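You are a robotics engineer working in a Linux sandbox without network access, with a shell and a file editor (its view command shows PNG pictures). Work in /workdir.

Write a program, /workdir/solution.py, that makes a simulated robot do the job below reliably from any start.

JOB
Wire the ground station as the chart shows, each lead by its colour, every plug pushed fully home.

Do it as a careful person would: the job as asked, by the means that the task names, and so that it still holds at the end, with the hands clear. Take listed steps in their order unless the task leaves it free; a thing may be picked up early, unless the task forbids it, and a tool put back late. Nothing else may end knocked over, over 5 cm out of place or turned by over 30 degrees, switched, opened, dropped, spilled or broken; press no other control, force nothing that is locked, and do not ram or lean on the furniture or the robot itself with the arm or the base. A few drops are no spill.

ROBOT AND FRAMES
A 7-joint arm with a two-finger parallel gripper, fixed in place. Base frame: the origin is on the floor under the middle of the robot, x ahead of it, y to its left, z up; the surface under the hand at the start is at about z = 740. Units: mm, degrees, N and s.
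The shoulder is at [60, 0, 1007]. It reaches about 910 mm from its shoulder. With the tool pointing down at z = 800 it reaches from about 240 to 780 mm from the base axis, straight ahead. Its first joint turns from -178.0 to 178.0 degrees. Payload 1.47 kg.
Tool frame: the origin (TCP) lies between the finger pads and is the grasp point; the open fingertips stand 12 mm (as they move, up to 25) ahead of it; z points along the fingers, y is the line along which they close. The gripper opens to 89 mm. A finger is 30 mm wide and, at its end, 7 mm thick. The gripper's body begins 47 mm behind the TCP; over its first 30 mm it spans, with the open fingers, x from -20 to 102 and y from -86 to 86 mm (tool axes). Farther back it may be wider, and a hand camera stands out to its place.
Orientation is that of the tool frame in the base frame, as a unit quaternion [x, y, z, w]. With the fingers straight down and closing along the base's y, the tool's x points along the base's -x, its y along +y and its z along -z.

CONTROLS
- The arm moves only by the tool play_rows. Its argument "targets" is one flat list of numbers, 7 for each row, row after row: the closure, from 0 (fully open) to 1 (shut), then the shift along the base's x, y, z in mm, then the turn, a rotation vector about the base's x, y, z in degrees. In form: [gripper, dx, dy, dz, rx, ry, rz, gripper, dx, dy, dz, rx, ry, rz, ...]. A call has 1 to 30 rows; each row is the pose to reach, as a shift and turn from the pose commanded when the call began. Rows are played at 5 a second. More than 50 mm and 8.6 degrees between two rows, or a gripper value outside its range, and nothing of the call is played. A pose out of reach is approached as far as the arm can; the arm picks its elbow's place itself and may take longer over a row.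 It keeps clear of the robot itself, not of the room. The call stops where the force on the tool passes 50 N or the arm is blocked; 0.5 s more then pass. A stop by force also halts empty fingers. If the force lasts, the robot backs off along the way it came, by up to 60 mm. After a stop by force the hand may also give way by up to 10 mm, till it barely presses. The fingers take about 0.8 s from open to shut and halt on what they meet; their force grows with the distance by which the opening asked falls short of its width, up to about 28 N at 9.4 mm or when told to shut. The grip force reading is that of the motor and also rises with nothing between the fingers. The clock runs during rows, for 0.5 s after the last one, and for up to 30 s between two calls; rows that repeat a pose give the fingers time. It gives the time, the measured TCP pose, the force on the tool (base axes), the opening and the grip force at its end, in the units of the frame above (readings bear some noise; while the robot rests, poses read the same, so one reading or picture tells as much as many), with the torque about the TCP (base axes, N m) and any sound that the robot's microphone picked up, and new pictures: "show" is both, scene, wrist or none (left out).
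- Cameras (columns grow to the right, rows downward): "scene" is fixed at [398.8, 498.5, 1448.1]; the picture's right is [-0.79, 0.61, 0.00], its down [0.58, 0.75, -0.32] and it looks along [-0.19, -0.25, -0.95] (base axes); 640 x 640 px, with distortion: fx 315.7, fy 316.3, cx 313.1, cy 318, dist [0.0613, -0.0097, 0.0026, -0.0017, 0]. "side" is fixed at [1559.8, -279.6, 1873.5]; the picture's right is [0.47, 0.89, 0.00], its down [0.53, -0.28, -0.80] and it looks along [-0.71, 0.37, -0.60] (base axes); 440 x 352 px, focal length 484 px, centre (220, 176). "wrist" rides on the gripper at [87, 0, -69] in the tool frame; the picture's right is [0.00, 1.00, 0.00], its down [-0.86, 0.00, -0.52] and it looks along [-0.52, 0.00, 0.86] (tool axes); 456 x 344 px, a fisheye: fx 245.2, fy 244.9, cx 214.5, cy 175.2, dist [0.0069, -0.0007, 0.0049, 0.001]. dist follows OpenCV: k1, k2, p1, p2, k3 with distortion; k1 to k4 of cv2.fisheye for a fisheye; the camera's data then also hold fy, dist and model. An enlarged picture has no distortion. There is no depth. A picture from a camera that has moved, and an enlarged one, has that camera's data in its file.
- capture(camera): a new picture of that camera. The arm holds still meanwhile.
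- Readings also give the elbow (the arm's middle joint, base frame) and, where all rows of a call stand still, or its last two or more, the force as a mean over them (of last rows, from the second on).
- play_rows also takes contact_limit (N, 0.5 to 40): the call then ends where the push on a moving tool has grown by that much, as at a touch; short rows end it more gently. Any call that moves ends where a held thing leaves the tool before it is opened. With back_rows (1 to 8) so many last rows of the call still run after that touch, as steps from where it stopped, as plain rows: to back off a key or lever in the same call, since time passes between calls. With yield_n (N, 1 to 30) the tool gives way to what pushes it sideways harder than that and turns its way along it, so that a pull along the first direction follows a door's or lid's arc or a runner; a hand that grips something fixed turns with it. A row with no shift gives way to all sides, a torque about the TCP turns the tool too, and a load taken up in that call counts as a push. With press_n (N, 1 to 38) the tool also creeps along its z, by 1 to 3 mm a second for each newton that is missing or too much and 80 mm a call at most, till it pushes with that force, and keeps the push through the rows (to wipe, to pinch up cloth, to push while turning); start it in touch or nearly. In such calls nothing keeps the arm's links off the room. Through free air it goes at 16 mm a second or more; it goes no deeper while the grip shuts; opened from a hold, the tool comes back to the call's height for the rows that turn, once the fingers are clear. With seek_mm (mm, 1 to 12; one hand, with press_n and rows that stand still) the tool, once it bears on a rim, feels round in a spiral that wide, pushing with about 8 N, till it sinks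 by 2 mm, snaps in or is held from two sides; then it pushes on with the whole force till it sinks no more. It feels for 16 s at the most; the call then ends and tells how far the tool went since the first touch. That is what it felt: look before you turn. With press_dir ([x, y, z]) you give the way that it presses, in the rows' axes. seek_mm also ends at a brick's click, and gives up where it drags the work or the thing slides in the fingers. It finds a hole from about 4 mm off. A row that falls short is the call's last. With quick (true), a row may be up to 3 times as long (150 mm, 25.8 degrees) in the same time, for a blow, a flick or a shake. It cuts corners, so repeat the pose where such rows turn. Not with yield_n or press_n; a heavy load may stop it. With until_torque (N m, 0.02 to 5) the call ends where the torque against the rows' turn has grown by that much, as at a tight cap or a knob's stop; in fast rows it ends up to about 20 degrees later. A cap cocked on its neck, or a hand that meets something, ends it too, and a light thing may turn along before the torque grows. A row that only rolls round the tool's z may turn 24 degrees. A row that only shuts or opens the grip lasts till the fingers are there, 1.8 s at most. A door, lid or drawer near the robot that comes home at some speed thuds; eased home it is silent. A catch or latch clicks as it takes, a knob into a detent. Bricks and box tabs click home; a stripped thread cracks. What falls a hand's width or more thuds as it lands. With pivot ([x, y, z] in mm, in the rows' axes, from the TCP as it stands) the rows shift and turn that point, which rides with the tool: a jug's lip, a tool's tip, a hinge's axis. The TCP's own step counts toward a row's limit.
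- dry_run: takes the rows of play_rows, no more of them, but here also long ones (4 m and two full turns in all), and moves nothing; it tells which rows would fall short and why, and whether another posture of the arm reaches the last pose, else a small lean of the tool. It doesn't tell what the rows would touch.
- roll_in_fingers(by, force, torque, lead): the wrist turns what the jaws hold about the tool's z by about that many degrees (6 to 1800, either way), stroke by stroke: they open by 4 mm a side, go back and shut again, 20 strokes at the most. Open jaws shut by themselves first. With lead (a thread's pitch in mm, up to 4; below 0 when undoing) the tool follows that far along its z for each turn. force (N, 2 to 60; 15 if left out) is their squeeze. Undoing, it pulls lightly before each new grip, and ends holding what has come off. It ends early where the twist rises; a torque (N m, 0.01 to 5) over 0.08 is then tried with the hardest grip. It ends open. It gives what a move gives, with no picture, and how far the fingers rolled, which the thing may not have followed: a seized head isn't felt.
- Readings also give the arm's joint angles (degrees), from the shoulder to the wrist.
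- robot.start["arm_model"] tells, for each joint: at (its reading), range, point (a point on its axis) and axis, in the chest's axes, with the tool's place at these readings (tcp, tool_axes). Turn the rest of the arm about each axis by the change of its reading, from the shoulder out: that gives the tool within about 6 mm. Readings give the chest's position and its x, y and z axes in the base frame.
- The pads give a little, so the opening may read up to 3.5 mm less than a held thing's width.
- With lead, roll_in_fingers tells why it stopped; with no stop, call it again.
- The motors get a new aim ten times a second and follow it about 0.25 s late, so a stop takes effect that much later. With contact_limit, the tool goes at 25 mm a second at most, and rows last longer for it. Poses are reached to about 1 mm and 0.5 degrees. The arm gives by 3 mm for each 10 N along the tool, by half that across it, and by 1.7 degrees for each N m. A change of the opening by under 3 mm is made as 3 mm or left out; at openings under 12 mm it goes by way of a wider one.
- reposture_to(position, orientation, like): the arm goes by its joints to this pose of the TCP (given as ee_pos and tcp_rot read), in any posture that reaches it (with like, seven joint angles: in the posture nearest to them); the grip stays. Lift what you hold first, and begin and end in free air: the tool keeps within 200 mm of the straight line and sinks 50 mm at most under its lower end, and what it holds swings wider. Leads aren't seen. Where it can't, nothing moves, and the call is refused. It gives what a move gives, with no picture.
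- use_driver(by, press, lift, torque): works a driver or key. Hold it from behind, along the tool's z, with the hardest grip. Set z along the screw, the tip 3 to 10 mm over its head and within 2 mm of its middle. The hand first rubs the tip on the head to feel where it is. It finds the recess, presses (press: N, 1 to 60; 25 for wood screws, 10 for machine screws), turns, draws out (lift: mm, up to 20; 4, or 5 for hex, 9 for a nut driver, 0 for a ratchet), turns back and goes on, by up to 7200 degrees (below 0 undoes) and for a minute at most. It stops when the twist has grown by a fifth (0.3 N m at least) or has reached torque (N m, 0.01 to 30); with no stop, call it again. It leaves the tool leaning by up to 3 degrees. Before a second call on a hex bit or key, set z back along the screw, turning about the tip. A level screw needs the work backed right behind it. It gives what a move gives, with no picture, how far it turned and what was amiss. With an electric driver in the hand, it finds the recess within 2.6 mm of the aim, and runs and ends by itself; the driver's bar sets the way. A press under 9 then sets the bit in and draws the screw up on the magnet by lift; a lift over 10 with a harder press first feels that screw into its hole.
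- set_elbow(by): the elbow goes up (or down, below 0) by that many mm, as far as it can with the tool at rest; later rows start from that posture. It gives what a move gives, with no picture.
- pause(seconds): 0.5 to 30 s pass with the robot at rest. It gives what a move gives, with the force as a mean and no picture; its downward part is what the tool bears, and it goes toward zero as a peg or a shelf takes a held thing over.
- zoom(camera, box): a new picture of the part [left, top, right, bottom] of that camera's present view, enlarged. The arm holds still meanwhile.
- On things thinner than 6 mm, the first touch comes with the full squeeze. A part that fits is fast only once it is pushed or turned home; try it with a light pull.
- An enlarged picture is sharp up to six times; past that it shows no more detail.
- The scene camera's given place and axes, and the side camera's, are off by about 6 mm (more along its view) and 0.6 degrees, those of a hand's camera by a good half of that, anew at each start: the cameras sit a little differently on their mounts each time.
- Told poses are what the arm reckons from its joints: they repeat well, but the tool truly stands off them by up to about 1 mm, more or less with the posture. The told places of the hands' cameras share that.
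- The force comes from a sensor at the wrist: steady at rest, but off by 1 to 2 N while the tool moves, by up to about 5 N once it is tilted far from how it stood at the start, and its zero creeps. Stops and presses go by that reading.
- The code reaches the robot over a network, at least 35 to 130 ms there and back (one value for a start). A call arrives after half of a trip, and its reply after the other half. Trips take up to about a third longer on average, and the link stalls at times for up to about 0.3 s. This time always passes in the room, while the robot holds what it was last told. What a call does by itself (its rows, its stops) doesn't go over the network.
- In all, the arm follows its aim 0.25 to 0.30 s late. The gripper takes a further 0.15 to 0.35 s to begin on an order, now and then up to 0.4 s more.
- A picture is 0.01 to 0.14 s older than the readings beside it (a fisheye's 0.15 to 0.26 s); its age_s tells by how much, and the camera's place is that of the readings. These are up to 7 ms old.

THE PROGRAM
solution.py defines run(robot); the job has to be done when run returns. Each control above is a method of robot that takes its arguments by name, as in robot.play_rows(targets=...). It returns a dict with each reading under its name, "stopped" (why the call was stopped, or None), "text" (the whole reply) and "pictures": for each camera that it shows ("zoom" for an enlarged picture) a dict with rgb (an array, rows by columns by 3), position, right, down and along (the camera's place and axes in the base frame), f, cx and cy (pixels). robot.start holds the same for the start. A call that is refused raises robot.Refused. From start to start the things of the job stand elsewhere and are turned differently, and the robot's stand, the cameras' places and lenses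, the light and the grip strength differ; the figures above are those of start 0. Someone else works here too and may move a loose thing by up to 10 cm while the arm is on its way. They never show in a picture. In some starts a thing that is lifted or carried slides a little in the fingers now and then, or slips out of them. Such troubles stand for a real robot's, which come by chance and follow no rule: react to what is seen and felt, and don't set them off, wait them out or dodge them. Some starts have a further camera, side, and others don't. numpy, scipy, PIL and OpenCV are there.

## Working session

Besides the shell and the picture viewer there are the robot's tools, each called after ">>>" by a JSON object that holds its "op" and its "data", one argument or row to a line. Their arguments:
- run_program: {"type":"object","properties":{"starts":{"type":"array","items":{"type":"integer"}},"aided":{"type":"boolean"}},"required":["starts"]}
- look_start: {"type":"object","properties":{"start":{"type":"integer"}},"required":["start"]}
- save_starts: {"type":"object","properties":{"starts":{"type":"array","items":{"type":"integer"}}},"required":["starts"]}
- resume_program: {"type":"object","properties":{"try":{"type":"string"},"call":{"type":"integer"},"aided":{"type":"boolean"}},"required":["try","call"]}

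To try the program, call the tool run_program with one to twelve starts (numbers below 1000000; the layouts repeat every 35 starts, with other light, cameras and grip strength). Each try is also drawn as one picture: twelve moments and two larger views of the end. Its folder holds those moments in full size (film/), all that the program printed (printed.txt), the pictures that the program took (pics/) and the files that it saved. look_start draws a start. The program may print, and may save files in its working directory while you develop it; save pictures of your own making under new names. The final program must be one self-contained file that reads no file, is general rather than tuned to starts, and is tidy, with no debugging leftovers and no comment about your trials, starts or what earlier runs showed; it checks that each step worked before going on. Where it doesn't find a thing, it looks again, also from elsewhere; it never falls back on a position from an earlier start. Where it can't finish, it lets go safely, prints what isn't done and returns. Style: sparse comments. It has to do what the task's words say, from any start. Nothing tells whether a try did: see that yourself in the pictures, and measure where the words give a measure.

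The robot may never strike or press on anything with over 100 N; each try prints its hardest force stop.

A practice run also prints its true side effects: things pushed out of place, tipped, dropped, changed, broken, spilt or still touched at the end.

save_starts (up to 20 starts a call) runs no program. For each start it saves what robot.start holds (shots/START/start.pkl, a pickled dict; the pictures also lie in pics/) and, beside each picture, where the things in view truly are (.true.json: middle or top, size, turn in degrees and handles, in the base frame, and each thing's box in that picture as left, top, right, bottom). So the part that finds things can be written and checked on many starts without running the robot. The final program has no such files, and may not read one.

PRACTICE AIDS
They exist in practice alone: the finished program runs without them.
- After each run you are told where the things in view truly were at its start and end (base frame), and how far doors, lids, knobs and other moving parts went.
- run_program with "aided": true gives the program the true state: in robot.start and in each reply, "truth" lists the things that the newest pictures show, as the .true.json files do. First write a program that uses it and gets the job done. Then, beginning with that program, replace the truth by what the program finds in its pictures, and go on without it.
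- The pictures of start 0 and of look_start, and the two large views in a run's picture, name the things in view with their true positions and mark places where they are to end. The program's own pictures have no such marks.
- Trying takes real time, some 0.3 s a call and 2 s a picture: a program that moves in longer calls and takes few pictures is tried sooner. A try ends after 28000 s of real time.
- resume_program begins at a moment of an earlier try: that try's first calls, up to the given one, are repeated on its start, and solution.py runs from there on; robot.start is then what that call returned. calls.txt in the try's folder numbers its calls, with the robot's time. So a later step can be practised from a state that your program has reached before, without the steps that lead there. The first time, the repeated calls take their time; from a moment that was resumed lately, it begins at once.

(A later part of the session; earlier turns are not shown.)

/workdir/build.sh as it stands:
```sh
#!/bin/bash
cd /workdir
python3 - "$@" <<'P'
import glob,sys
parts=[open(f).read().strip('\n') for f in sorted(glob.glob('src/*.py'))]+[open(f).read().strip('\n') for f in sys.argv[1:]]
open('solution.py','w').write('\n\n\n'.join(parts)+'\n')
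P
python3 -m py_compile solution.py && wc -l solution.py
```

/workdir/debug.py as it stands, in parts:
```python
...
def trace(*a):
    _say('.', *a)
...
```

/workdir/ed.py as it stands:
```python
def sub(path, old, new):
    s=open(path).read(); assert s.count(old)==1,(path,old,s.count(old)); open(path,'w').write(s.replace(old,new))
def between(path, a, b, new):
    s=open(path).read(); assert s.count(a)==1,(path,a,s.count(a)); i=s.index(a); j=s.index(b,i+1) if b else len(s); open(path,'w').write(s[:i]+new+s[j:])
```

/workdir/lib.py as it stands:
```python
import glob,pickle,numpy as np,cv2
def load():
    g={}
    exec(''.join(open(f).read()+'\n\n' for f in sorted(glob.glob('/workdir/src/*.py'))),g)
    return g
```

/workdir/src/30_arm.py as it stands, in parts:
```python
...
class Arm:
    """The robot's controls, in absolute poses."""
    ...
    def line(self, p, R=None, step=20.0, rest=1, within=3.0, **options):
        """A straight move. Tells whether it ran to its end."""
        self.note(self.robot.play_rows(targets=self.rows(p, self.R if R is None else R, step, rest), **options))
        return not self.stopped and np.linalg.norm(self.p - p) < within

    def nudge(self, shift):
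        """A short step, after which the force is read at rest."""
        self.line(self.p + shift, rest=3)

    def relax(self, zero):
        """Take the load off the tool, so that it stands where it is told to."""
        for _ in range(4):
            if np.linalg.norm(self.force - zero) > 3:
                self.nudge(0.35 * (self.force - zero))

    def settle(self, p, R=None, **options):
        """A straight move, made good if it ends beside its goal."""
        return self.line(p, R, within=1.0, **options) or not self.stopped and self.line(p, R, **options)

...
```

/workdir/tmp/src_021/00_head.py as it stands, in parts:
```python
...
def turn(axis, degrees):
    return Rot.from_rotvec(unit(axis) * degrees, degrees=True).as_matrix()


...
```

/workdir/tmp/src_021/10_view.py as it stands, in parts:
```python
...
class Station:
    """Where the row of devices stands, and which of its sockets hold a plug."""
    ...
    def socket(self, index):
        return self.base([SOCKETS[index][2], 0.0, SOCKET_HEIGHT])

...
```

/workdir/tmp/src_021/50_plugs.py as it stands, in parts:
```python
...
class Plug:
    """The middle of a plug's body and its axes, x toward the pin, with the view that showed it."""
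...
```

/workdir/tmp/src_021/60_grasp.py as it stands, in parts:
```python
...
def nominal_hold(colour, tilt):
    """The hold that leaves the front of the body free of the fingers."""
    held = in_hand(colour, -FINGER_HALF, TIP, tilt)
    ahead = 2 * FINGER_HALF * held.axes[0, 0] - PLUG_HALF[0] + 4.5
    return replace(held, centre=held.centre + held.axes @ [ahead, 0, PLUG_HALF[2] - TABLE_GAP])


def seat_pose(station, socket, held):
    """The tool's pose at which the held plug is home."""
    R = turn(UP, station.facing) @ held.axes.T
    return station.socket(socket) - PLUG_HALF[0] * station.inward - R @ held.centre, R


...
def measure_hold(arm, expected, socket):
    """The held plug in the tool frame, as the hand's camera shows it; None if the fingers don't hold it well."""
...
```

```bash
cd /workdir && cat exp1.py | head -50; ls *.py; awk '/=== next orange 8/{c++} c==4' runs/022_start66/trace.txt | grep -E "push|hold|tried|TROUBLE|pressed|touch " | grep -v rows | cut -c1-150 | head -20; sed -n 230,236p runs/022_start66/calls.txt | cut -c1-200
```

```text
def run(robot):
    global trace
    trace = lambda *a: None
    np.set_printoptions(precision=1, suppress=True, linewidth=200)
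    import pickle
    start = dict(robot.start)
    print(start.keys())
    r = robot.capture(camera="wrist")
    start["pictures"] = r["pictures"]
    if "arm_model" not in start:
        start["arm_model"] = ARM_MODEL
    class R: pass
    fake = R(); fake.start = start; fake.Refused = robot.Refused; fake.play_rows = robot.play_rows; fake.dry_run = robot.dry_run
    arm = Arm(fake); arm.closure = 1.0
    st = arm.planner.station = Station(159.4, 489.9, 90.05); st.filled = {1, 2, 4, 5, 6, 7, 8, 9}
    held = nominal_hold("red", 28)
    last = before_socket(st, 0, held)
    way = next(carry_ways(st, held, (arm.p, arm.R), last[0], None)) + last[1:2]
    rows = [x for p, R in way + last[2:] for x in arm.rows(p, R, np.inf, 0)[-7:]]
    print(robot.dry_run(targets=rows)["text"][:600])
    trail, m = arm.planner.kin.follow(arm.q[None], waypoints([(arm.p, arm.R)] + way))
    print("model", trail[-1], np.array(arm.planner.gaps(trail))[2].ravel(), m.max())
    for goal in way:
        for pose in waypoints([(arm.p, arm.R), goal])[:0:-3][::-1]:
            arm.line(*pose, rest=0, contact_limit=5)
            print(st.local(arm.p), arm.q, np.array(arm.planner.gaps(arm.q)), arm.force, arm.stopped)

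ARM_MODEL={'at': [70.1, -11.47, 0.53, 120.34, 0.08, 71.18, -109.47], 'range': [[-175.0, 175.0], [-116.0, 118.0], [-175.0, 175.0], [-3.0, 181.0], [-175.0, 175.0], [-95.0, 178.0], [-175.0, 175.0]], 'point': [[60.0, 0.0, 0.0], [60.0, 0.0, 0.0], [40.2, -54.8, 287.2], [57.2, -6.2, 297.6], [173.1, 323.1, 260.1], [173.1, 323.1, 260.1], [198.4, 394.7, 163.1]], 'axis': [[0.0, 0.0, 1.0], [-0.9403, 0.3404, 0.0], [-0.0677, -0.1869, 0.98], [-0.9434, 0.3318, -0.0019], [0.3145, 0.8924, -0.3235], [-0.9432, 0.3322, -0.0005], [0.0002, -0.001, -1.0]], 'slides': [False, False, False, False, False, False, False], 'tcp': [198.4, 394.6, 13.3], 'tool_axes': [[-1.0, -0.0012, -0.0002], [-0.0012, 1.0, -0.001], [0.0002, -0.001, -1.0]]}
base.py
cam.py
coarse.py
debug.py
ed.py
exp1.py
kin.py
kin2.py
kq.py
layouts.py
lib.py
mont.py
ortho.py
pv.py
rs.py
showlog.py
solution.py
t.py
. touch 0.28
. hold [-0.5  0.5  1.5] [-0.1  0.2 -0.1 -0. ] raw [-0.5 -0.1 -0.7 -0.6]
. hold [-0.5  0.7  1.5] [-0.1  0.3 -0.1 -0. ] raw [-0.4 -0.1 -0.7 -0.6]
. push left 9.4 [0.1 0.5 0.2] [-0.4 -9.4  0.9]
. push left 9.2 [-1.9 -2.4  1.1] [-0.2 -9.2  0.9]
. push left 8.6 [-2.8 -4.3  1.6] [-0.3 -8.6  1.2]
. push left 7.8 [-3.8 -6.   2.2] [-0.2 -7.8  1.3]
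. push left 7.1 [-4.7 -8.7  2.8] [-0.3 -7.1  1.4]
. push left 6.3 [ -5.7 -11.    3.3] [-0.2 -6.3  1.5]
. push left 5.8 [ -6.8 -13.6   4.2] [-0.1 -5.8  1.6]
. push left 5.0 [ -7.8 -16.8   4.9] [-0.1 -5.   1.9]
. push left 4.4 [ -8.1 -18.7   4.1] [-0.1 -4.4  1.8]
. push left 4.1 [ -9.6 -22.7   5. ] [ 0.1 -4.1  1.9]
. push left 3.8 [-10.7 -25.3   5.5] [ 0.3 -3.8  2. ]
. push left 3.6 [-11.9 -28.9   6.5] [ 0.4 -3.6  2.1]
. push left -0.2 [ -8.5 -26.9   3.5] [-0.1  0.2  1.6]
. pressed left -0.2 force 30 1
. tried 0 0 left -0.1 force 0 1 [-0.8  0.1  0.8]
230 346.5 s zoom
231 348.6 s play_rows
232 350.2 s play_rows
233 352.2 s play_rows
234 353.6 s play_rows
235 355.1 s play_rows
236 356.5 s play_rows
```

```bash
cd /workdir && cat > tmp/t40.py <<'E'
import glob,re,numpy as np,sys
np.set_printoptions(precision=1,suppress=True,linewidth=220)
for run in sorted(sum((glob.glob(a) for a in sys.argv[1:]),[])):
    seq=[];out={}
    for l in open(run+'/trace.txt'):
        if l.startswith('. === next'): sock=int(l.split()[-1]); seq=[]
        if l.startswith('. push'):
            w=l.replace('[',' ').replace(']',' ').split(); seq.append(list(map(float,w[3:7])))
        if l.startswith('. reseat'): seq=[]
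        if l.startswith('. tried'):
            w=l.split()
            if w[8]!='0' and len(seq)>1:
                s=seq[-2]; out[sock]='%2.0f/%2.0f'%(-s[2],np.hypot(s[1],s[3]))
            seq=[]
    print(run[5:].ljust(12),' '.join(out.get(s,'  -  ') for s in (0,2,3,4,6,8)),' | ',' '.join(out.get(s,'  -  ') for s in (1,5,7,9)))
E
python3 tmp/t40.py 'runs/01[6-9]*' 'runs/022*'
```

```text
016_start1   16/ 4 20/ 4  8/ 4 19/ 7 18/ 6 14/ 7  |  11/ 4 16/ 7 10/ 3  8/ 4
016_start2    8/ 4 13/ 4 13/ 4 12/ 4  8/ 3 15/ 6  |  10/ 4  9/ 4 18/ 7 23/ 9
016_start22  19/ 8 18/ 7 13/ 7 17/ 8 27/ 8  8/ 5  |  14/ 5 12/ 6 21/10 25/11
016_start5   12/ 6 13/ 6 18/ 7 12/ 5 16/ 7 18/ 9  |  18/ 6 19/ 8 10/ 4 14/ 7
016_start6   17/ 6 14/ 5 15/ 6 19/ 9 13/ 4 12/ 4  |  18/ 8 16/ 7 14/ 6 31/13
016_start9   14/ 6 16/ 6 18/ 7  9/ 4 10/ 3 16/ 9  |  11/ 3 12/ 5 10/ 5 12/ 5
017_start10  13/ 6 17/ 3 14/ 5 20/ 7 10/ 4  8/ 4  |  13/ 4 15/ 6 17/ 7 17/ 9
017_start11  13/ 6 13/ 4 16/ 5 17/ 6 14/ 6 10/ 4  |  16/ 6 20/ 8 15/ 5 28/10
017_start12  13/ 5 18/ 6 10/ 3  9/ 4 22/ 9 20/ 9  |  13/ 7 13/ 4 10/ 3 16/ 7
017_start13  18/ 7 13/ 5  8/ 3 12/ 4 19/ 7  8/ 4  |   9/ 5 12/ 5  8/ 4 16/ 6
017_start14  11/ 4 10/ 4 17/ 6 14/ 6 18/ 7 10/ 4  |  18/ 7 18/ 7 13/ 5  8/ 2
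017_start16  20/ 7 11/ 3 16/ 7 12/ 4 10/ 5 18/ 8  |  19/ 7 12/ 6 10/ 3 29/11
018_start17  16/ 8  9/ 3 16/ 6 16/ 5 15/ 5  9/ 3  |  19/ 8 16/ 7 17/ 5 18/ 7
018_start19  12/ 8  8/ 3 21/10 12/ 5 15/ 5 20/ 7  |  13/ 7 16/ 4 10/ 4 16/ 6
018_start20  16/ 6 17/ 7 13/ 4  8/ 1 15/ 7 17/10  |   9/ 2 18/ 9 18/ 7  8/ 5
018_start21  17/ 7 18/ 7  9/ 3 14/ 6 16/ 7 14/ 8  |  17/ 9 10/ 6 17/ 7 17/ 7
018_start23  21/ 9 11/ 3 22/ 8 16/ 6 17/ 7 19/ 6  |   8/ 4 13/ 4 12/ 4 19/ 8
018_start24  14/ 7 19/ 7 17/ 6 11/ 3 11/ 4 17/ 9  |  19/ 7 11/ 4 17/ 8 17/ 7
018_start26  18/10 18/ 7 18/ 7  8/ 2 16/ 6 18/ 8  |  10/ 5 16/ 6 11/ 5 24/ 9
018_start28  18/ 5 14/ 6 17/ 6 11/ 5 12/ 5 21/ 7  |  18/ 8 16/ 6 17/ 7 15/ 5
019_start15  22/ 9 12/ 3 18/ 6 12/ 4 19/ 6 10/ 4  |  19/ 8 19/ 7 10/ 3 11/ 4
019_start27  18/ 6 10/ 5 14/ 5 20/ 7 11/ 5 10/ 3  |  14/ 4 19/ 7 17/ 6 17/ 6
019_start28  15/ 3 15/ 5 17/ 7 11/ 4 13/ 7 20/ 9  |  19/ 7 17/ 7 17/ 7 12/ 5
019_start29   9/ 3  9/ 2 17/ 6 16/ 6 14/ 7 10/ 5  |  10/ 2 18/ 7 19/ 8  8/ 4
019_start30   9/ 4 12/ 4 10/ 4 19/ 9 19/ 6 20/ 7  |  12/ 4  8/ 4 13/ 5 22/ 8
019_start31   8/ 3 19/ 6 18/ 6 14/ 5 13/ 6 11/ 7  |  10/ 5  9/ 5 15/ 8 24/10
019_start32  13/ 4 14/ 4 17/ 7 15/ 4 12/ 6 17/ 8  |  18/ 7 10/ 5 22/ 7 10/ 5
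019_start33  18/ 8  8/ 3  8/ 2 12/ 3 15/ 5 16/ 6  |  15/ 7 21/10 14/ 5 10/ 4
022_start29   9/ 3 10/ 2 16/ 6 16/ 6 14/ 5  9/ 5  |  19/ 7 18/ 6 17/ 6 11/ 6
022_start50   9/ 4 18/ 9 21/ 8  8/ 4 22/ 8 13/ 6  |  12/ 4  8/ 4 17/ 5 10/ 4
022_start52  18/ 7 10/ 1  9/ 2 16/ 6 16/ 6 25/ 7  |  20/ 8 11/ 5 18/ 5 12/ 4
022_start66  10/ 5  8/ 1 13/ 7 21/ 7 18/10 29/14  |   9/ 4 15/ 5 12/ 6 35/15
022_start68   8/ 0 19/ 8 18/ 7 12/ 4 13/ 7 20/ 7  |   8/ 4  8/ 3 17/ 8 20/ 7
022_start69  18/ 7 11/ 4 12/ 7 12/ 6 17/ 8 24/11  |   9/ 3 17/ 8 19/ 8 29/11
```

```bash
cd /workdir && grep -n "rings" runs/022_start66/trace.txt; grep -n "origin" runs/022_start66/trace.txt | head -4; cat > exp2.py <<'E'
GAIN=0.3
def run(robot):
    np.set_printoptions(precision=2, suppress=True, linewidth=200)
    axes = Station(0, 0, 0.0).axes
    s = robot.start
    p0 = np.array(s["ee_pos"]); zero = np.array(s.get("mean force", s["wrist_force"])); tz = np.array(s["wrist_torque"]); R0 = Rot.from_quat(s["tcp_rot"])
    def rows(shift, rest=3, **kw):
        return robot.play_rows(targets=[1.0, *map(float, axes @ shift), 0, 0, 0] * (rest + 1), **kw)
    def show(r):
        f = (np.array(r.get("mean force", r["wrist_force"])) - zero) @ axes
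        print((np.array(r["ee_pos"]) - p0) @ axes, f, (np.array(r["wrist_torque"]) - tz) @ axes, (Rot.from_quat(r["tcp_rot"]) * R0.inv()).as_rotvec(degrees=True) @ axes, r["opening"], r.get("heard"), r["stopped"])
        return f
    r = rows(np.array([0, 5.0, 0])); f = show(r)
    for k in range(22):
        r = rows(np.array([GAIN * f[0], 2.0 if k < 3 else 3.0, GAIN * f[2]])); f = show(r)
        if r.get("heard") or np.linalg.norm(f) > 40: break
E
./build.sh exp2.py
```

```text
18:. rings 29 29 0.19 [ 440.5 -310.6  740. ] 0.01 [-2.2  3.8  2.1  0.2  0.2  0.2]
80:. origin [ 440.9 -310.6  740. ]
144:. origin [ 440.8 -310.6  740. ]
206:. origin [ 440.6 -310.6  740. ]
311:. origin [ 440.9 -310.6  740. ]
1799 solution.py
```

>>> {"op": "resume_program", "data": {
  "try": "022_start66",
  "call": 232
}}

```text
start 66: the program ran to its end; ended at 363 s after 10 calls; force stops 1, the hardest at 50 N; side effects: gs purple lead b is still touched; picture: runs/023_start66/film.png
truly, at the start (base frame, mm): red lead middle [293.0, -265.0, 743.0]; red plug middle [266.0, -24.0, 746.0], turned 6.0 degrees; red plug middle [316.0, -507.0, 746.0], turned -174.0 degrees; yellow lead middle [259.0, -480.0, 743.0]; yellow plug middle [281.0, -236.0, 747.0], turned -10.0 degrees; yellow plug middle [249.0, -725.0, 746.0], turned 177.0 degrees; blue lead middle [276.0, -369.0, 743.0]; blue plug middle [257.0, -127.0, 746.0], turned 4.0 degrees; blue plug middle [294.0, -611.0, 746.0], turned -176.0 degrees; orange lead middle [411.0, -508.0, 743.0]; orange plug middle [408.0, -265.0, 746.0], turned 0.0 degrees; orange plug middle [415.0, -751.0, 746.0], turned -179.0 degrees; purple lead middle [397.0, -321.0, 743.0]; purple plug middle [405.0, -76.0,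 746.0], turned -2.0 degrees; purple plug middle [391.0, -566.0, 746.0], turned 178.0 degrees
truly, at the end (base frame, mm): red lead middle [304.0, -276.0, 751.0]; red plug middle [423.0, -130.0, 781.0], turned -90.0 degrees; red plug middle [316.0, -505.0, 746.0], turned -170.0 degrees; yellow lead middle [290.0, -342.0, 752.0]; yellow plug middle [427.0, -180.0, 780.0], turned -90.0 degrees; yellow plug middle [244.0, -577.0, 746.0], turned 176.0 degrees; blue lead middle [276.0, -369.0, 743.0]; blue plug middle [257.0, -127.0, 746.0], turned 4.0 degrees; blue plug middle [294.0, -611.0, 746.0], turned -176.0 degrees; orange lead middle [411.0, -508.0, 743.0]; orange plug middle [408.0, -265.0, 746.0], turned 0.0 degrees; orange plug middle [415.0, -751.0, 746.0], turned -179.0 degrees; purple lead middle [335.0, -486.0, 755.0]; purple plug middle [372.0, -252.0, 746.0], turned -15.0 degrees; purple plug middle [426.0, -662.0, 779.0], turned -90.0 degrees
[-0.1  4.7 -0.5] [-0.57 -0.89 -0.71] [-0.13 -0.04 -0.03] [-0.26  0.06  0.15] 12.8 None None
[-0.1  4.8 -0.3] [-1.08 -3.02 -1.86] [-0.21  0.01  0.03] [-0.51  0.11  0.04] 12.8 None None
[ 0.   7.3 -0.7] [ 0.47 -2.52 -2.41] [-0.16 -0.03 -0.04] [-0.51  0.   -0.  ] 12.8 None None
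[ 0.2  8.2 -1. ] [-1.73 -4.93 -1.16] [-0.14  0.01  0.06] [-0.26  0.11  0.05] 12.8 None None
[ 0.  11.  -0.9] [-1.09 -4.6  -1.16] [-0.14  0.01  0.03] [-0.51  0.   -0.  ] 12.8 None None
[ 0.1 11.2 -0.8] [-3.93 -9.21  0.82] [-0.19  0.05  0.13] [-0.51  0.11  0.04] 12.8 None None
[ 0.4 11.8 -0.5] [ -3.48 -11.58   0.87] [-0.27  0.03  0.08] [-0.62 -0.06 -0.15] 12.8 None None
[ 0.  13.  -0.3] [ -3.75 -14.12   0.37] [-0.36  0.06  0.13] [-0.87  0.05 -0.11] 12.8 None None
[-0.3 13.7 -0.3] [ -3.36 -16.95   0.68] [-0.38  0.04  0.09] [-1.13 -0.02 -0.52] 12.8 None None
[-0.2 16.8 -0.3] [ -2.29 -15.99   0.14] [-0.39  0.    0.04] [-1.13 -0.08 -0.67] 12.8 snap None
```

```bash
cd /workdir && grep -n "50 N\|limit" runs/022_start66/trace.txt | cut -c1-250; cat runs/023_start66/calls.txt | tail -14; ls runs/023_start66; grep -n -B6 -A3 "50 N" runs/019_start31/trace.txt | cut -c1-220; grep -v "^[0-9]* [0-9.]* s [a-z_]*$" runs/022_start66/calls.txt | head
```

```text
306:   #246 371s rows [351.6 -29.1  62.9] [-35.01, 11.84, 4.19] 13.2 [-104   83   68   61  -29   49  -69] stopped in row 4: passed its limit at 50 N (the readings are snap
229 344.4 s play_rows
230 344.5 s zoom
231 346.6 s play_rows
232 348.2 s play_rows
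233 349.7 s play_rows
234 351.1 s play_rows
235 352.6 s play_rows
236 354.0 s play_rows
237 355.4 s play_rows
238 356.9 s play_rows
239 358.3 s play_rows
240 359.7 s play_rows
241 361.1 s play_rows
242 362.6 s play_rows
calls.txt
film
film.png
printed.txt
solution.py
556-. hover costs [0.3 0.4 0.5] [0.  0.1 0.1]
557-   #399 634s rp [-40.8 -62.2  91.7] [ 11  -5 -54 150  30  20  19] dq 2   
558-   #401 pic
559-. refine [0.5 1.1 0. ] -0.8
560-   #402 635s rows [-41.3 -56.9  75.9] [-0.5, 0.6, -0.3] 22.0 [ 14   2 -54 149  44  20  10]  
561-   #403 637s rows [-41.5 -47.2  46.8] [-0.6, 0.2, -0.4] 22.0 [ 10  12 -48 144  63  23  -4]  
562:   #404 640s rows [-40.8 -40.7  29.1] [-0.9, 0.0, -0.4] 22.0 [  7  17 -44 142  72  24 -11] stopped in row 12: passed its limit at 50 N (the readings ar 
563-. touch -0.36
564-   #405 642s rows [-40.9 -40.2  29.2] [-2.05, 0.71, 3.33] 14.9 [  7  17 -44 142  72  24 -11]  
565-. opening 14.9
```

```bash
cd /workdir && sed -i 's/^GAIN=.*/GAIN=0.06/' exp2.py && ./build.sh exp2.py
```

```text
1799 solution.py
```

>>> {"op": "resume_program", "data": {
  "try": "022_start66",
  "call": 232
}}

```text
start 66: the program ran to its end; ended at 363 s after 10 calls; force stops 0; side effects: gs purple lead b is still touched; picture: runs/024_start66/film.png
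truly, at the start (base frame, mm): red lead middle [293.0, -265.0, 743.0]; red plug middle [266.0, -24.0, 746.0], turned 6.0 degrees; red plug middle [316.0, -507.0, 746.0], turned -174.0 degrees; yellow lead middle [259.0, -480.0, 743.0]; yellow plug middle [281.0, -236.0, 747.0], turned -10.0 degrees; yellow plug middle [249.0, -725.0, 746.0], turned 177.0 degrees; blue lead middle [276.0, -369.0, 743.0]; blue plug middle [257.0, -127.0, 746.0], turned 4.0 degrees; blue plug middle [294.0, -611.0, 746.0], turned -176.0 degrees; orange lead middle [411.0, -508.0, 743.0]; orange plug middle [408.0, -265.0, 746.0], turned 0.0 degrees; orange plug middle [415.0, -751.0, 746.0], turned -179.0 degrees; purple lead middle [397.0, -321.0, 743.0]; purple plug middle [405.0, -76.0, 746.0], turned -2.0 degrees; purple plug middle [391.0, -566.0, 746.0], turned 178.0 degrees
truly, at the end (base frame, mm): red lead middle [304.0, -276.0, 751.0]; red plug middle [423.0, -130.0, 781.0], turned -90.0 degrees; red plug middle [316.0, -505.0, 746.0], turned -169.0 degrees; yellow lead middle [290.0, -342.0, 752.0]; yellow plug middle [427.0, -180.0, 780.0], turned -90.0 degrees; yellow plug middle [244.0, -577.0, 746.0], turned 176.0 degrees; blue lead middle [276.0, -369.0, 743.0]; blue plug middle [257.0, -127.0, 746.0], turned 4.0 degrees; blue plug middle [294.0, -611.0, 746.0], turned -176.0 degrees; orange lead middle [411.0, -508.0, 743.0]; orange plug middle [408.0, -265.0, 746.0], turned 0.0 degrees; orange plug middle [415.0, -751.0, 746.0], turned -179.0 degrees; purple lead middle [335.0, -487.0, 755.0]; purple plug middle [372.0, -253.0, 746.0], turned -16.0 degrees; purple plug middle [427.0, -662.0, 779.0], turned -89.0 degrees
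[-0.1  4.7 -0.5] [-0.57 -0.89 -0.71] [-0.13 -0.04 -0.03] [-0.26  0.06  0.15] 12.8 None None
[ 0.4  5.1 -0.5] [-1.38 -3.12 -2.01] [-0.19  0.03  0.05] [-0.51  0.11  0.04] 12.8 None None
[ 0.1  7.4 -0.6] [-0.28 -2.75 -3.09] [-0.2   0.    0.01] [-0.51  0.11  0.04] 12.8 None None
[ 0.1  8.5 -0.7] [-2.99 -5.29 -1.82] [-0.21  0.03  0.1 ] [-0.51  0.11  0.04] 12.8 None None
[ 0.1 11.4 -0.8] [-1.88 -4.9  -2.23] [-0.2   0.03  0.08] [-0.51  0.11  0.04] 12.8 None None
[ 0.3 11.8 -0.7] [-4.66 -9.37 -1.06] [-0.28  0.06  0.16] [-0.77  0.16  0.19] 12.8 None None
[ 0.4 12.3 -0.5] [ -5.75 -12.03  -0.68] [-0.34  0.07  0.17] [-0.87  0.27  0.24] 12.8 None None
[ 0.7 13.4 -0.5] [ -7.08 -15.41   0.13] [-0.41  0.14  0.27] [-1.02  0.27  0.24] 13.2 None None
[ 0.9 13.8 -0.4] [ -9.28 -19.04   1.85] [-0.42  0.19  0.31] [-1.13  0.32  0.13] 13.2 None None
[ 0.7 17.8 -0.3] [ -6.34 -16.64   1.  ] [-0.42  0.06  0.09] [-1.13  0.14 -0.32] 13.2 snap None
```

```bash
cd /workdir && sed -i 's/^GAIN=.*/GAIN=0.45/' exp2.py && ./build.sh exp2.py
```

```text
1799 solution.py
```

>>> {"op": "resume_program", "data": {
  "try": "022_start66",
  "call": 232
}}

```text
start 66: the program ran to its end; ended at 363 s after 10 calls; force stops 0; side effects: gs purple lead b is still touched; picture: runs/025_start66/film.png
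truly, at the start (base frame, mm): red lead middle [293.0, -265.0, 743.0]; red plug middle [266.0, -24.0, 746.0], turned 6.0 degrees; red plug middle [316.0, -507.0, 746.0], turned -174.0 degrees; yellow lead middle [259.0, -480.0, 743.0]; yellow plug middle [281.0, -236.0, 747.0], turned -10.0 degrees; yellow plug middle [249.0, -725.0, 746.0], turned 177.0 degrees; blue lead middle [276.0, -369.0, 743.0]; blue plug middle [257.0, -127.0, 746.0], turned 4.0 degrees; blue plug middle [294.0, -611.0, 746.0], turned -176.0 degrees; orange lead middle [411.0, -508.0, 743.0]; orange plug middle [408.0, -265.0, 746.0], turned 0.0 degrees; orange plug middle [415.0, -751.0, 746.0], turned -179.0 degrees; purple lead middle [397.0, -321.0, 743.0]; purple plug middle [405.0, -76.0, 746.0], turned -2.0 degrees; purple plug middle [391.0, -566.0, 746.0], turned 178.0 degrees
truly, at the end (base frame, mm): red lead middle [304.0, -276.0, 751.0]; red plug middle [423.0, -130.0, 781.0], turned -90.0 degrees; red plug middle [316.0, -505.0, 746.0], turned -170.0 degrees; yellow lead middle [290.0, -342.0, 752.0]; yellow plug middle [427.0, -180.0, 780.0], turned -90.0 degrees; yellow plug middle [244.0, -577.0, 746.0], turned 176.0 degrees; blue lead middle [276.0, -369.0, 743.0]; blue plug middle [257.0, -127.0, 746.0], turned 4.0 degrees; blue plug middle [294.0, -611.0, 746.0], turned -176.0 degrees; orange lead middle [411.0, -508.0, 743.0]; orange plug middle [408.0, -265.0, 746.0], turned 0.0 degrees; orange plug middle [415.0, -751.0, 746.0], turned -179.0 degrees; purple lead middle [335.0, -486.0, 755.0]; purple plug middle [372.0, -252.0, 746.0], turned -15.0 degrees; purple plug middle [425.0, -662.0, 779.0], turned -91.0 degrees
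[-0.1  4.7 -0.5] [-0.57 -0.89 -0.71] [-0.13 -0.04 -0.03] [-0.26  0.06  0.15] 12.8 None None
[-0.1  4.8 -0.3] [-1.08 -3.02 -1.86] [-0.21  0.01  0.03] [-0.51  0.11  0.04] 12.8 None None
[ 0.   7.3 -0.7] [ 0.47 -2.52 -2.41] [-0.16 -0.03 -0.04] [-0.51  0.   -0.  ] 12.8 None None
[ 0.2  8.2 -1.1] [-1.8  -5.15 -0.23] [-0.08  0.    0.05] [-0.26  0.   -0.  ] 12.8 None None
[ 0. 11. -1.] [-1.65 -5.08  0.43] [-0.13  0.02  0.05] [-0.26  0.   -0.  ] 12.8 None None
[-0.1 11.1 -0.9] [-1.99 -7.95  0.61] [-0.2   0.01  0.05] [-0.41  0.05 -0.11] 12.8 None None
[-0.1 11.9 -0.6] [ -2.63 -11.13  -0.03] [-0.3   0.02  0.06] [-0.77 -0.01 -0.26] 12.8 None None
[-0.2 12.4 -0.6] [ -2.38 -13.64   1.05] [-0.32  0.03  0.08] [-0.87 -0.07 -0.41] 12.8 None None
[-0.1 13.5 -0.4] [ -2.86 -16.56   0.54] [-0.36  0.04  0.07] [-1.13 -0.07 -0.41] 12.8 None None
[-0.4 16.4 -0.4] [ -0.6  -15.46  -0.21] [-0.4  -0.05 -0.03] [-1.13 -0.19 -0.71] 12.8 snap None
```

```bash
cd /workdir && python3 - <<'E'
import pickle,numpy as np
np.set_printoptions(precision=4,suppress=True)
L=pickle.load(open('runs/022_start66/log.pkl','rb'))
for tag,kw in L:
    if tag=='hold' and kw['socket']==9: print(kw)
    if tag=='survey' and kw['n']<260: print(kw['n'],list(kw['fix']),kw['station'])
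E
ls shots | head -50; grep -n "truth\|arm_model" lib.py | head
```

```text
36 [np.float64(-2.2393447332793217), np.float64(3.7579024027334857), np.float64(2.068082780273784), np.float64(0.20713757882580178), np.float64(0.20509226922611243), np.float64(0.2538834947940411)] (np.float64(440.54807808939887), np.float64(-310.6317419721363), np.float64(0.006756691155635971), set())
83 [np.float64(-2.2393447332793217), np.float64(3.7579024027334857), np.float64(2.068082780273784), np.float64(0.20713757882580178), np.float64(0.20509226922611243), np.float64(0.2538834947940411)] (np.float64(440.85010654748146), np.float64(-310.631706354975), np.float64(0.006756691155635971), {1})
131 [np.float64(-2.2393447332793217), np.float64(3.7579024027334857), np.float64(2.068082780273784), np.float64(0.20713757882580178), np.float64(0.20509226922611243), np.float64(0.2538834947940411)] (np.float64(440.8034747830157), np.float64(-310.6317118540961), np.float64(0.006756691155635971), {1, 5})
180 [np.float64(-2.2393447332793217), np.float64(3.7579024027334857), np.float64(2.068082780273784), np.float64(0.20713757882580178), np.float64(0.20509226922611243), np.float64(0.2538834947940411)] (np.float64(440.6147884988907), np.float64(-310.6317341052107), np.float64(0.006756691155635971), {0, 1, 5})
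210 [np.float64(-2.2393447332793217), np.float64(3.7579024027334857), np.float64(2.068082780273784), np.float64(0.20713757882580178), np.float64(0.20509226922611243), np.float64(0.2538834947940411)] (np.float64(440.6147884988907), np.float64(-310.6317341052107), np.float64(0.006756691155635971), {0, 1, 5})
{'expected': {'colour': 'purple', 'centre': array([-4.5641,  0.    , 28.83  ]), 'axes': array([[ 0.682 ,  0.    ,  0.7314],
       [ 0.    , -1.    ,  0.    ],
       [ 0.7314, -0.    , -0.682 ]])}, 'x': array([-1.1002,  0.6381, -0.5107]), 'socket': 9}
{'expected': {'colour': 'purple', 'centre': array([-4.5641,  0.    , 28.83  ]), 'axes': array([[ 0.682 ,  0.    ,  0.7314],
       [ 0.    , -1.    ,  0.    ],
       [ 0.7314, -0.    , -0.682 ]])}, 'x': array([-1.0794,  0.7057, -0.5285]), 'socket': 9}
0
1
10
11
12
13
14
15
16
17
18
19
2
20
21
22
23
24
25
26
27
28
29
3
30
31
32
33
34
4
5
6
7
8
9
```

>>> {"op": "save_starts", "data": {
  "starts": [66]
}}

```text
shots/66: start.pkl, pics/000_scene.true.json, pics/000_wrist.true.json, pics/000_side.true.json
```

```bash
cd /workdir && python3 - <<'E'
import pickle
s=pickle.load(open('shots/66/start.pkl','rb'))
open('exp_model66.py','w').write('ARM_MODEL=%r\nCHEST=%r\n'%(s['arm_model'],s['chest position']))
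E
cat > exp3.py <<'E'
def trace(*a): pass
def keep(*a, **k): pass
def run(robot):
    np.set_printoptions(precision=1, suppress=True, linewidth=200)
    start = dict(robot.start)
    start["pictures"] = robot.capture(camera="wrist")["pictures"]
    start["arm_model"] = ARM_MODEL; start["chest position"] = CHEST
    class Fake:
        def __getattr__(s, n): return getattr(robot, n)
    fake = Fake(); fake.start = start
    note = Arm.note
    def note2(self, reply):
        note(self, reply); self.torque = np.array(reply["wrist_torque"])
    Arm.note = note2
    arm = Arm(fake); arm.closure = 1.0
    arm.fix = np.array([-2.239, 3.758, 2.068, 0.207, 0.205, 0.254])
    st = arm.planner.station = Station(440.6, -310.63, 0.007); st.filled = {0, 1, 5}
    axes = st.axes
    expected = nominal_hold("purple", 47); socket = 9; pin = 14
    arm.line(arm.p - 15 * st.inward)
    for pitch, up in TRIALS:
      for mode in MODES:
        held = measure_hold(arm, expected, socket)
        if not held: print("lost"); return
        info = np.r_[(held.centre - expected.centre) @ expected.axes, np.degrees(np.arcsin(held.axes[:, 0] @ expected.axes[:, 2]))]
        tip = held.centre + 29 * held.axes[:, 0]
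        A = held.axes @ turn([0, 1, 0], pitch)
        fake_held = Plug("purple", tip - 29 * A[:, 0], A)
        seat, R = seat_pose(st, socket, fake_held)
        begin = seat + axes @ [0, -pin - 4.5, up + 0.8]
        arm.settle(begin, R, step=5, rest=3)
        zero, tz, snaps = arm.force, arm.torque, arm.snaps
        arm.line(begin + 9.5 * st.inward, R, step=1.5, rest=0, contact_limit=4)
        seq = []
        for k in range(22):
            f, left = (arm.force - zero) @ axes, (seat - arm.p) @ axes[:, 1]
            mouth = st.socket(socket)
            M = ((arm.torque - tz) + np.cross(arm.p - mouth, arm.force - zero) / 1000) @ axes
            seq.append((left, f, M))
            if arm.snaps > snaps or np.linalg.norm(f) > (30 if left < pin - 3 else 12): break
            gain = 0.06 if mode == "old" else 0.35
            shift = axes @ [gain * f[0], 3.0 if left < pin - 3 else 2.0, gain * f[2]]
            if mode in ("old", "gain"):
                arm.nudge(shift)
            elif mode == "hold":
                arm.line(arm.p + shift, R, rest=3)
            else:
                spin = Rot.from_rotvec(axes @ (MG * M * [1, 0, 1]), degrees=True).as_matrix()
                arm.line(mouth + spin @ (arm.p - mouth) + shift, spin @ arm.R, rest=3)
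        ok = arm.snaps > snaps
        l, f, M = seq[-2] if ok else seq[-1]
        print(pitch, up, mode, info, "SNAP" if ok else "fail", "left %.1f" % l, f, (100 * M).round(), "dz %.1f" % (arm.p - seat)[2], flush=True)
        arm.relax(zero)
        for k in range(14):
            f = (arm.force - zero) @ axes
            if (seat - arm.p) @ axes[:, 1] > pin + 2: break
            arm.nudge(axes @ [0.3 * f[0], -4, 0.3 * f[2]])
        arm.settle(seat + axes @ [0, -pin - 20, 6], R)
TRIALS=[(0,0),(3,0),(-3,0),(0,1),(0,-1)]
MODES=["old","gain","hold","moment"]
MG=5.0
E
./build.sh exp_model66.py exp3.py
```

```text
1848 solution.py
```

>>> {"op": "resume_program", "data": {
  "try": "022_start66",
  "call": 232
}}

```text
start 66: the program ran to its end; ended at 940 s after 418 calls; force stops 0; side effects: gs purple lead b is still touched; picture: runs/027_start66/film.png
truly, at the start (base frame, mm): red lead middle [293.0, -265.0, 743.0]; red plug middle [266.0, -24.0, 746.0], turned 6.0 degrees; red plug middle [316.0, -507.0, 746.0], turned -174.0 degrees; yellow lead middle [259.0, -480.0, 743.0]; yellow plug middle [281.0, -236.0, 747.0], turned -10.0 degrees; yellow plug middle [249.0, -725.0, 746.0], turned 177.0 degrees; blue lead middle [276.0, -369.0, 743.0]; blue plug middle [257.0, -127.0, 746.0], turned 4.0 degrees; blue plug middle [294.0, -611.0, 746.0], turned -176.0 degrees; orange lead middle [411.0, -508.0, 743.0]; orange plug middle [408.0, -265.0, 746.0], turned 0.0 degrees; orange plug middle [415.0, -751.0, 746.0], turned -179.0 degrees; purple lead middle [397.0, -321.0, 743.0]; purple plug middle [405.0, -76.0, 746.0], turned -2.0 degrees; purple plug middle [391.0, -566.0, 746.0], turned 178.0 degrees
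truly, at the end (base frame, mm): red lead middle [303.0, -277.0, 750.0]; red plug middle [423.0, -130.0, 780.0], turned -90.0 degrees; red plug middle [317.0, -506.0, 746.0], turned -167.0 degrees; yellow lead middle [290.0, -342.0, 752.0]; yellow plug middle [427.0, -180.0, 780.0], turned -90.0 degrees; yellow plug middle [244.0, -577.0, 746.0], turned 176.0 degrees; blue lead middle [275.0, -369.0, 743.0]; blue plug middle [257.0, -127.0, 746.0], turned 4.0 degrees; blue plug middle [292.0, -611.0, 746.0], turned -172.0 degrees; orange lead middle [411.0, -508.0, 743.0]; orange plug middle [408.0, -265.0, 746.0], turned 0.0 degrees; orange plug middle [415.0, -751.0, 746.0], turned -179.0 degrees; purple lead middle [315.0, -491.0, 751.0]; purple plug middle [370.0, -262.0, 746.0], turned -25.0 degrees; purple plug middle [393.0, -663.0, 786.0], turned -90.0 degrees
0 0 old [-0.8  0.  -0.   1.9] SNAP left 4.4 [ -6.3 -13.    0.5] [ 5. -3.  1.] dz 0.3
0 0 gain [-0.8  0.  -0.1  1.7] SNAP left 3.9 [ -3.4 -14.6   1.5] [4. 1. 3.] dz 0.7
0 0 hold [-0.8 -0.   0.1  1.1] SNAP left 4.3 [ -4.5 -13.8   1.3] [-2. -3.  0.] dz -0.2
0 0 moment [-0.4 -0.   0.1  1.7] SNAP left 4.2 [ -3.2 -13.5   0.1] [-1.  3.  6.] dz 0.3
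3 0 old [ 0.1 -0.  -0.5  9.2] SNAP left 3.5 [ -7.7 -18.8   3.8] [11.  2.  3.] dz 0.8
3 0 gain [-0.3 -0.  -0.1  2.3] fail left 5.8 [ -3.8 -29.9   1.5] [-28.  -2.   4.] dz -0.1
3 0 hold [-0.  -0.   0.   2.3] fail left 7.3 [ -5.2 -30.9   1.3] [-17.   6.  -9.] dz -1.0
3 0 moment [-0. -0. -0.  2.] SNAP left 3.8 [ -2.9 -20.    1.8] [-8.  1.  3.] dz 1.9
-3 0 old [-0.1  0.   0.2  1. ] SNAP left 4.3 [ -6.3 -13.6  -0.3] [5. 4. 8.] dz -0.5
-3 0 gain [-0.1  0.   0.1  1.8] SNAP left 3.9 [ -4.  -19.7   0.7] [12. -4. -1.] dz -0.3
-3 0 hold [-0.1  0.   0.2  2. ] SNAP left 3.9 [ -4.5 -15.5   0.8] [10. -1.  1.] dz -1.0
-3 0 moment [-0.2 -0.   0.   1.7] SNAP left 4.2 [ -4.1 -19.7   1.1] [ 7.  1. -3.] dz -0.9
0 1 old [-0.2 -0.   0.   2.1] fail left 13.8 [ -4.  -13.    1.8] [ 4. -3. -5.] dz 1.4
0 1 gain [-0.2 -0.   0.   2.3] fail left 13.7 [ -1.7 -13.    0.3] [ 2. -5. -7.] dz 2.7
0 1 hold [-0.3 -0.   0.1  2. ] fail left 14.0 [ -2.6 -14.6   0.5] [ 4. -5. -8.] dz 2.3
0 1 moment [-0.3  0.   0.   1.7] fail left 14.0 [ -2.3 -12.    1.3] [ 1. -2. -3.] dz 2.0
0 -1 old [-0.3  0.   0.1  2.3] SNAP left 4.4 [ -6.6 -13.3   1.9] [ 1. -2.  3.] dz 0.1
0 -1 gain [-0.1  0.   0.1  2. ] SNAP left 3.5 [ -2.  -15.4   0.3] [-1.  3.  9.] dz -0.3
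0 -1 hold [0.1 0.  0.2 2.8] SNAP left 4.3 [ -3.5 -19.4   0.8] [-9.  3.  5.] dz -0.8
0 -1 moment [0.2 0.  0.1 2.1] SNAP left 4.5 [ -3.4 -14.2   0.8] [ 1. -2.  2.] dz -0.4
```

```bash
cd /workdir && python3 - <<'E'
from ed import *
sub('exp3.py','TRIALS=[(0,0),(3,0),(-3,0),(0,1),(0,-1)]','TRIALS=[(3,-0.5),(5,-0.5),(-5,-0.5),(7,-0.5),(0,-0.5)]')
sub('exp3.py','MODES=["old","gain","hold","moment"]\nMG=5.0','MODES=["gain",3.0,6.0,10.0]')
sub('exp3.py','(MG * M * [1, 0, 1])','(mode * M * [1, 0, 1])')
sub('exp3.py','''"dz %.1f" % (arm.p - seat)[2], flush''','''"dz %.1f" % (arm.p - seat)[2], Rot.from_matrix(arm.R @ R.T).as_rotvec(degrees=True) @ axes, len(seq), flush''')
E
./build.sh exp_model66.py exp3.py
```

```text
1847 solution.py
```

>>> {"op": "resume_program", "data": {
  "try": "022_start66",
  "call": 232
}}

```text
start 66: the program ran to its end; ended at 990 s after 454 calls; force stops 0; side effects: gs purple lead b is still touched; picture: runs/028_start66/film.png
truly, at the start (base frame, mm): red lead middle [293.0, -265.0, 743.0]; red plug middle [266.0, -24.0, 746.0], turned 6.0 degrees; red plug middle [316.0, -507.0, 746.0], turned -174.0 degrees; yellow lead middle [259.0, -480.0, 743.0]; yellow plug middle [281.0, -236.0, 747.0], turned -10.0 degrees; yellow plug middle [249.0, -725.0, 746.0], turned 177.0 degrees; blue lead middle [276.0, -369.0, 743.0]; blue plug middle [257.0, -127.0, 746.0], turned 4.0 degrees; blue plug middle [294.0, -611.0, 746.0], turned -176.0 degrees; orange lead middle [411.0, -508.0, 743.0]; orange plug middle [408.0, -265.0, 746.0], turned 0.0 degrees; orange plug middle [415.0, -751.0, 746.0], turned -179.0 degrees; purple lead middle [397.0, -321.0, 743.0]; purple plug middle [405.0, -76.0, 746.0], turned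 -2.0 degrees; purple plug middle [391.0, -566.0, 746.0], turned 178.0 degrees
truly, at the end (base frame, mm): red lead middle [303.0, -276.0, 750.0]; red plug middle [423.0, -130.0, 780.0], turned -90.0 degrees; red plug middle [316.0, -505.0, 746.0], turned -169.0 degrees; yellow lead middle [290.0, -342.0, 752.0]; yellow plug middle [427.0, -180.0, 780.0], turned -90.0 degrees; yellow plug middle [244.0, -577.0, 746.0], turned 176.0 degrees; blue lead middle [275.0, -369.0, 743.0]; blue plug middle [257.0, -127.0, 746.0], turned 4.0 degrees; blue plug middle [291.0, -611.0, 746.0], turned -173.0 degrees; orange lead middle [411.0, -508.0, 743.0]; orange plug middle [408.0, -265.0, 746.0], turned 0.0 degrees; orange plug middle [415.0, -751.0, 746.0], turned -179.0 degrees; purple lead middle [311.0, -491.0, 753.0]; purple plug middle [369.0, -263.0, 746.0], turned -27.0 degrees; purple plug middle [393.0, -663.0, 785.0], turned -91.0 degrees
3 -0.5 gain [-0.8  0.  -0.   1.9] SNAP left 3.7 [ -3.1 -21.    0.9] [-12.  -3.   1.] dz 1.5 [-1.   0.  -1.1] 10
3 -0.5 3.0 [-0.8 -0.   0.   1.6] SNAP left 4.2 [ -3.4 -15.3   1. ] [-6.  8.  7.] dz 1.8 [-1.4 -0.4  0.9] 8
3 -0.5 6.0 [-0.5 -0.   0.   1.5] SNAP left 3.8 [ -3.5 -17.    1.4] [-4.  1.  4.] dz 2.0 [-2.1  0.3 -0.1] 9
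3 -0.5 10.0 [-0.5  0.  -0.   1. ] SNAP left 3.9 [ -3.2 -14.5   1.1] [-2. -2.  3.] dz 2.2 [-2.  -0.2 -0.2] 9
5 -0.5 gain [-0.2 -0.  -0.   1.1] SNAP left 5.7 [ -3.1 -28.7   1.2] [-4.  1.  7.] dz 3.2 [-1.4 -0.7 -1.5] 12
5 -0.5 3.0 [-1.7 -0.   0.1  0.5] SNAP left 4.1 [ -3.  -21.5   1.2] [-7.  3.  5.] dz 2.8 [-0.9 -0.3 -0.5] 10
5 -0.5 6.0 [-1.8  0.   0.   0.2] SNAP left 3.4 [ -2.7 -14.6   0.6] [-3.  0.  2.] dz 3.2 [-2.1  0.1  0. ] 10
5 -0.5 10.0 [-1.7 -0.   0.1  0.1] fail left 14.6 [ -2.8 -15.2   1.2] [ 0.  1. -2.] dz -0.7 [ 1.6 -0.2 -1.6] 7
-5 -0.5 gain [-1.7  0.   0.   0.2] fail left 7.6 [ -2.4 -31.4  -0.1] [39. -8.  2.] dz 1.6 [-1.7 -0.1 -1.1] 12
-5 -0.5 3.0 [-2.  -0.  -0.   0.5] fail left 8.0 [ -5.  -33.1   2. ] [11.  1.  2.] dz 0.1 [ 1.3 -0.2 -1.4] 13
-5 -0.5 6.0 [-2.   0.  -0.4  1.9] fail left 8.7 [ -3.1 -33.5   0.7] [12.  1.  2.] dz -1.1 [ 4.6 -0.3 -1. ] 14
-5 -0.5 10.0 [-2.5 -0.  -0.2 -0.1] SNAP left 6.1 [ -1.6 -25.9  -0.9] [17.  2.  9.] dz -3.4 [ 7.1 -0.6 -1.4] 14
7 -0.5 gain [-3.4 -0.  -0.1 -0.3] SNAP left 3.6 [ -4.2 -22.9   1.7] [-12.   3.   8.] dz 3.8 [-1.4 -0.2 -1.1] 13
7 -0.5 3.0 [-3.4 -0.  -0.1 -0.2] SNAP left 3.7 [ -2.6 -17.3   0.6] [-2.  6.  4.] dz 4.1 [-2.  -0.3  0.9] 11
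7 -0.5 6.0 [-3.1 -0.  -0.1 -0.2] fail left 14.0 [ -3.  -12.3   0.8] [4. 5. 4.] dz 0.6 [ 0.3 -0.2  0.1] 6
7 -0.5 10.0 [-3.2 -0.  -0.1 -0.2] SNAP left 3.5 [ -3.2 -14.3   1.6] [-4.  0.  1.] dz 4.5 [-2.8 -0.5 -0.9] 10
0 -0.5 gain [-3.1  0.  -0.3  0.5] SNAP left 3.8 [ -3.6 -19.7   1. ] [6. 2. 6.] dz 1.8 [-1.  -0.1 -0.8] 11
0 -0.5 3.0 [-3.2  0.  -0.3  0.8] SNAP left 1.6 [ -2.9 -13.6   0.8] [13. -6. -2.] dz 1.4 [-0.4 -0.  -0.9] 10
0 -0.5 6.0 [-3.2  0.  -0.2  0.8] SNAP left 4.3 [ -3.3 -18.8   1.1] [ 5.  1. -2.] dz 1.7 [-0.9 -0.3  0.5] 11
0 -0.5 10.0 [-3.2 -0.  -0.3  0.7] SNAP left 4.4 [ -3.3 -13.9   0.7] [ 5. -0.  2.] dz 0.8 [ 0.7 -0.4  0.8] 8
```

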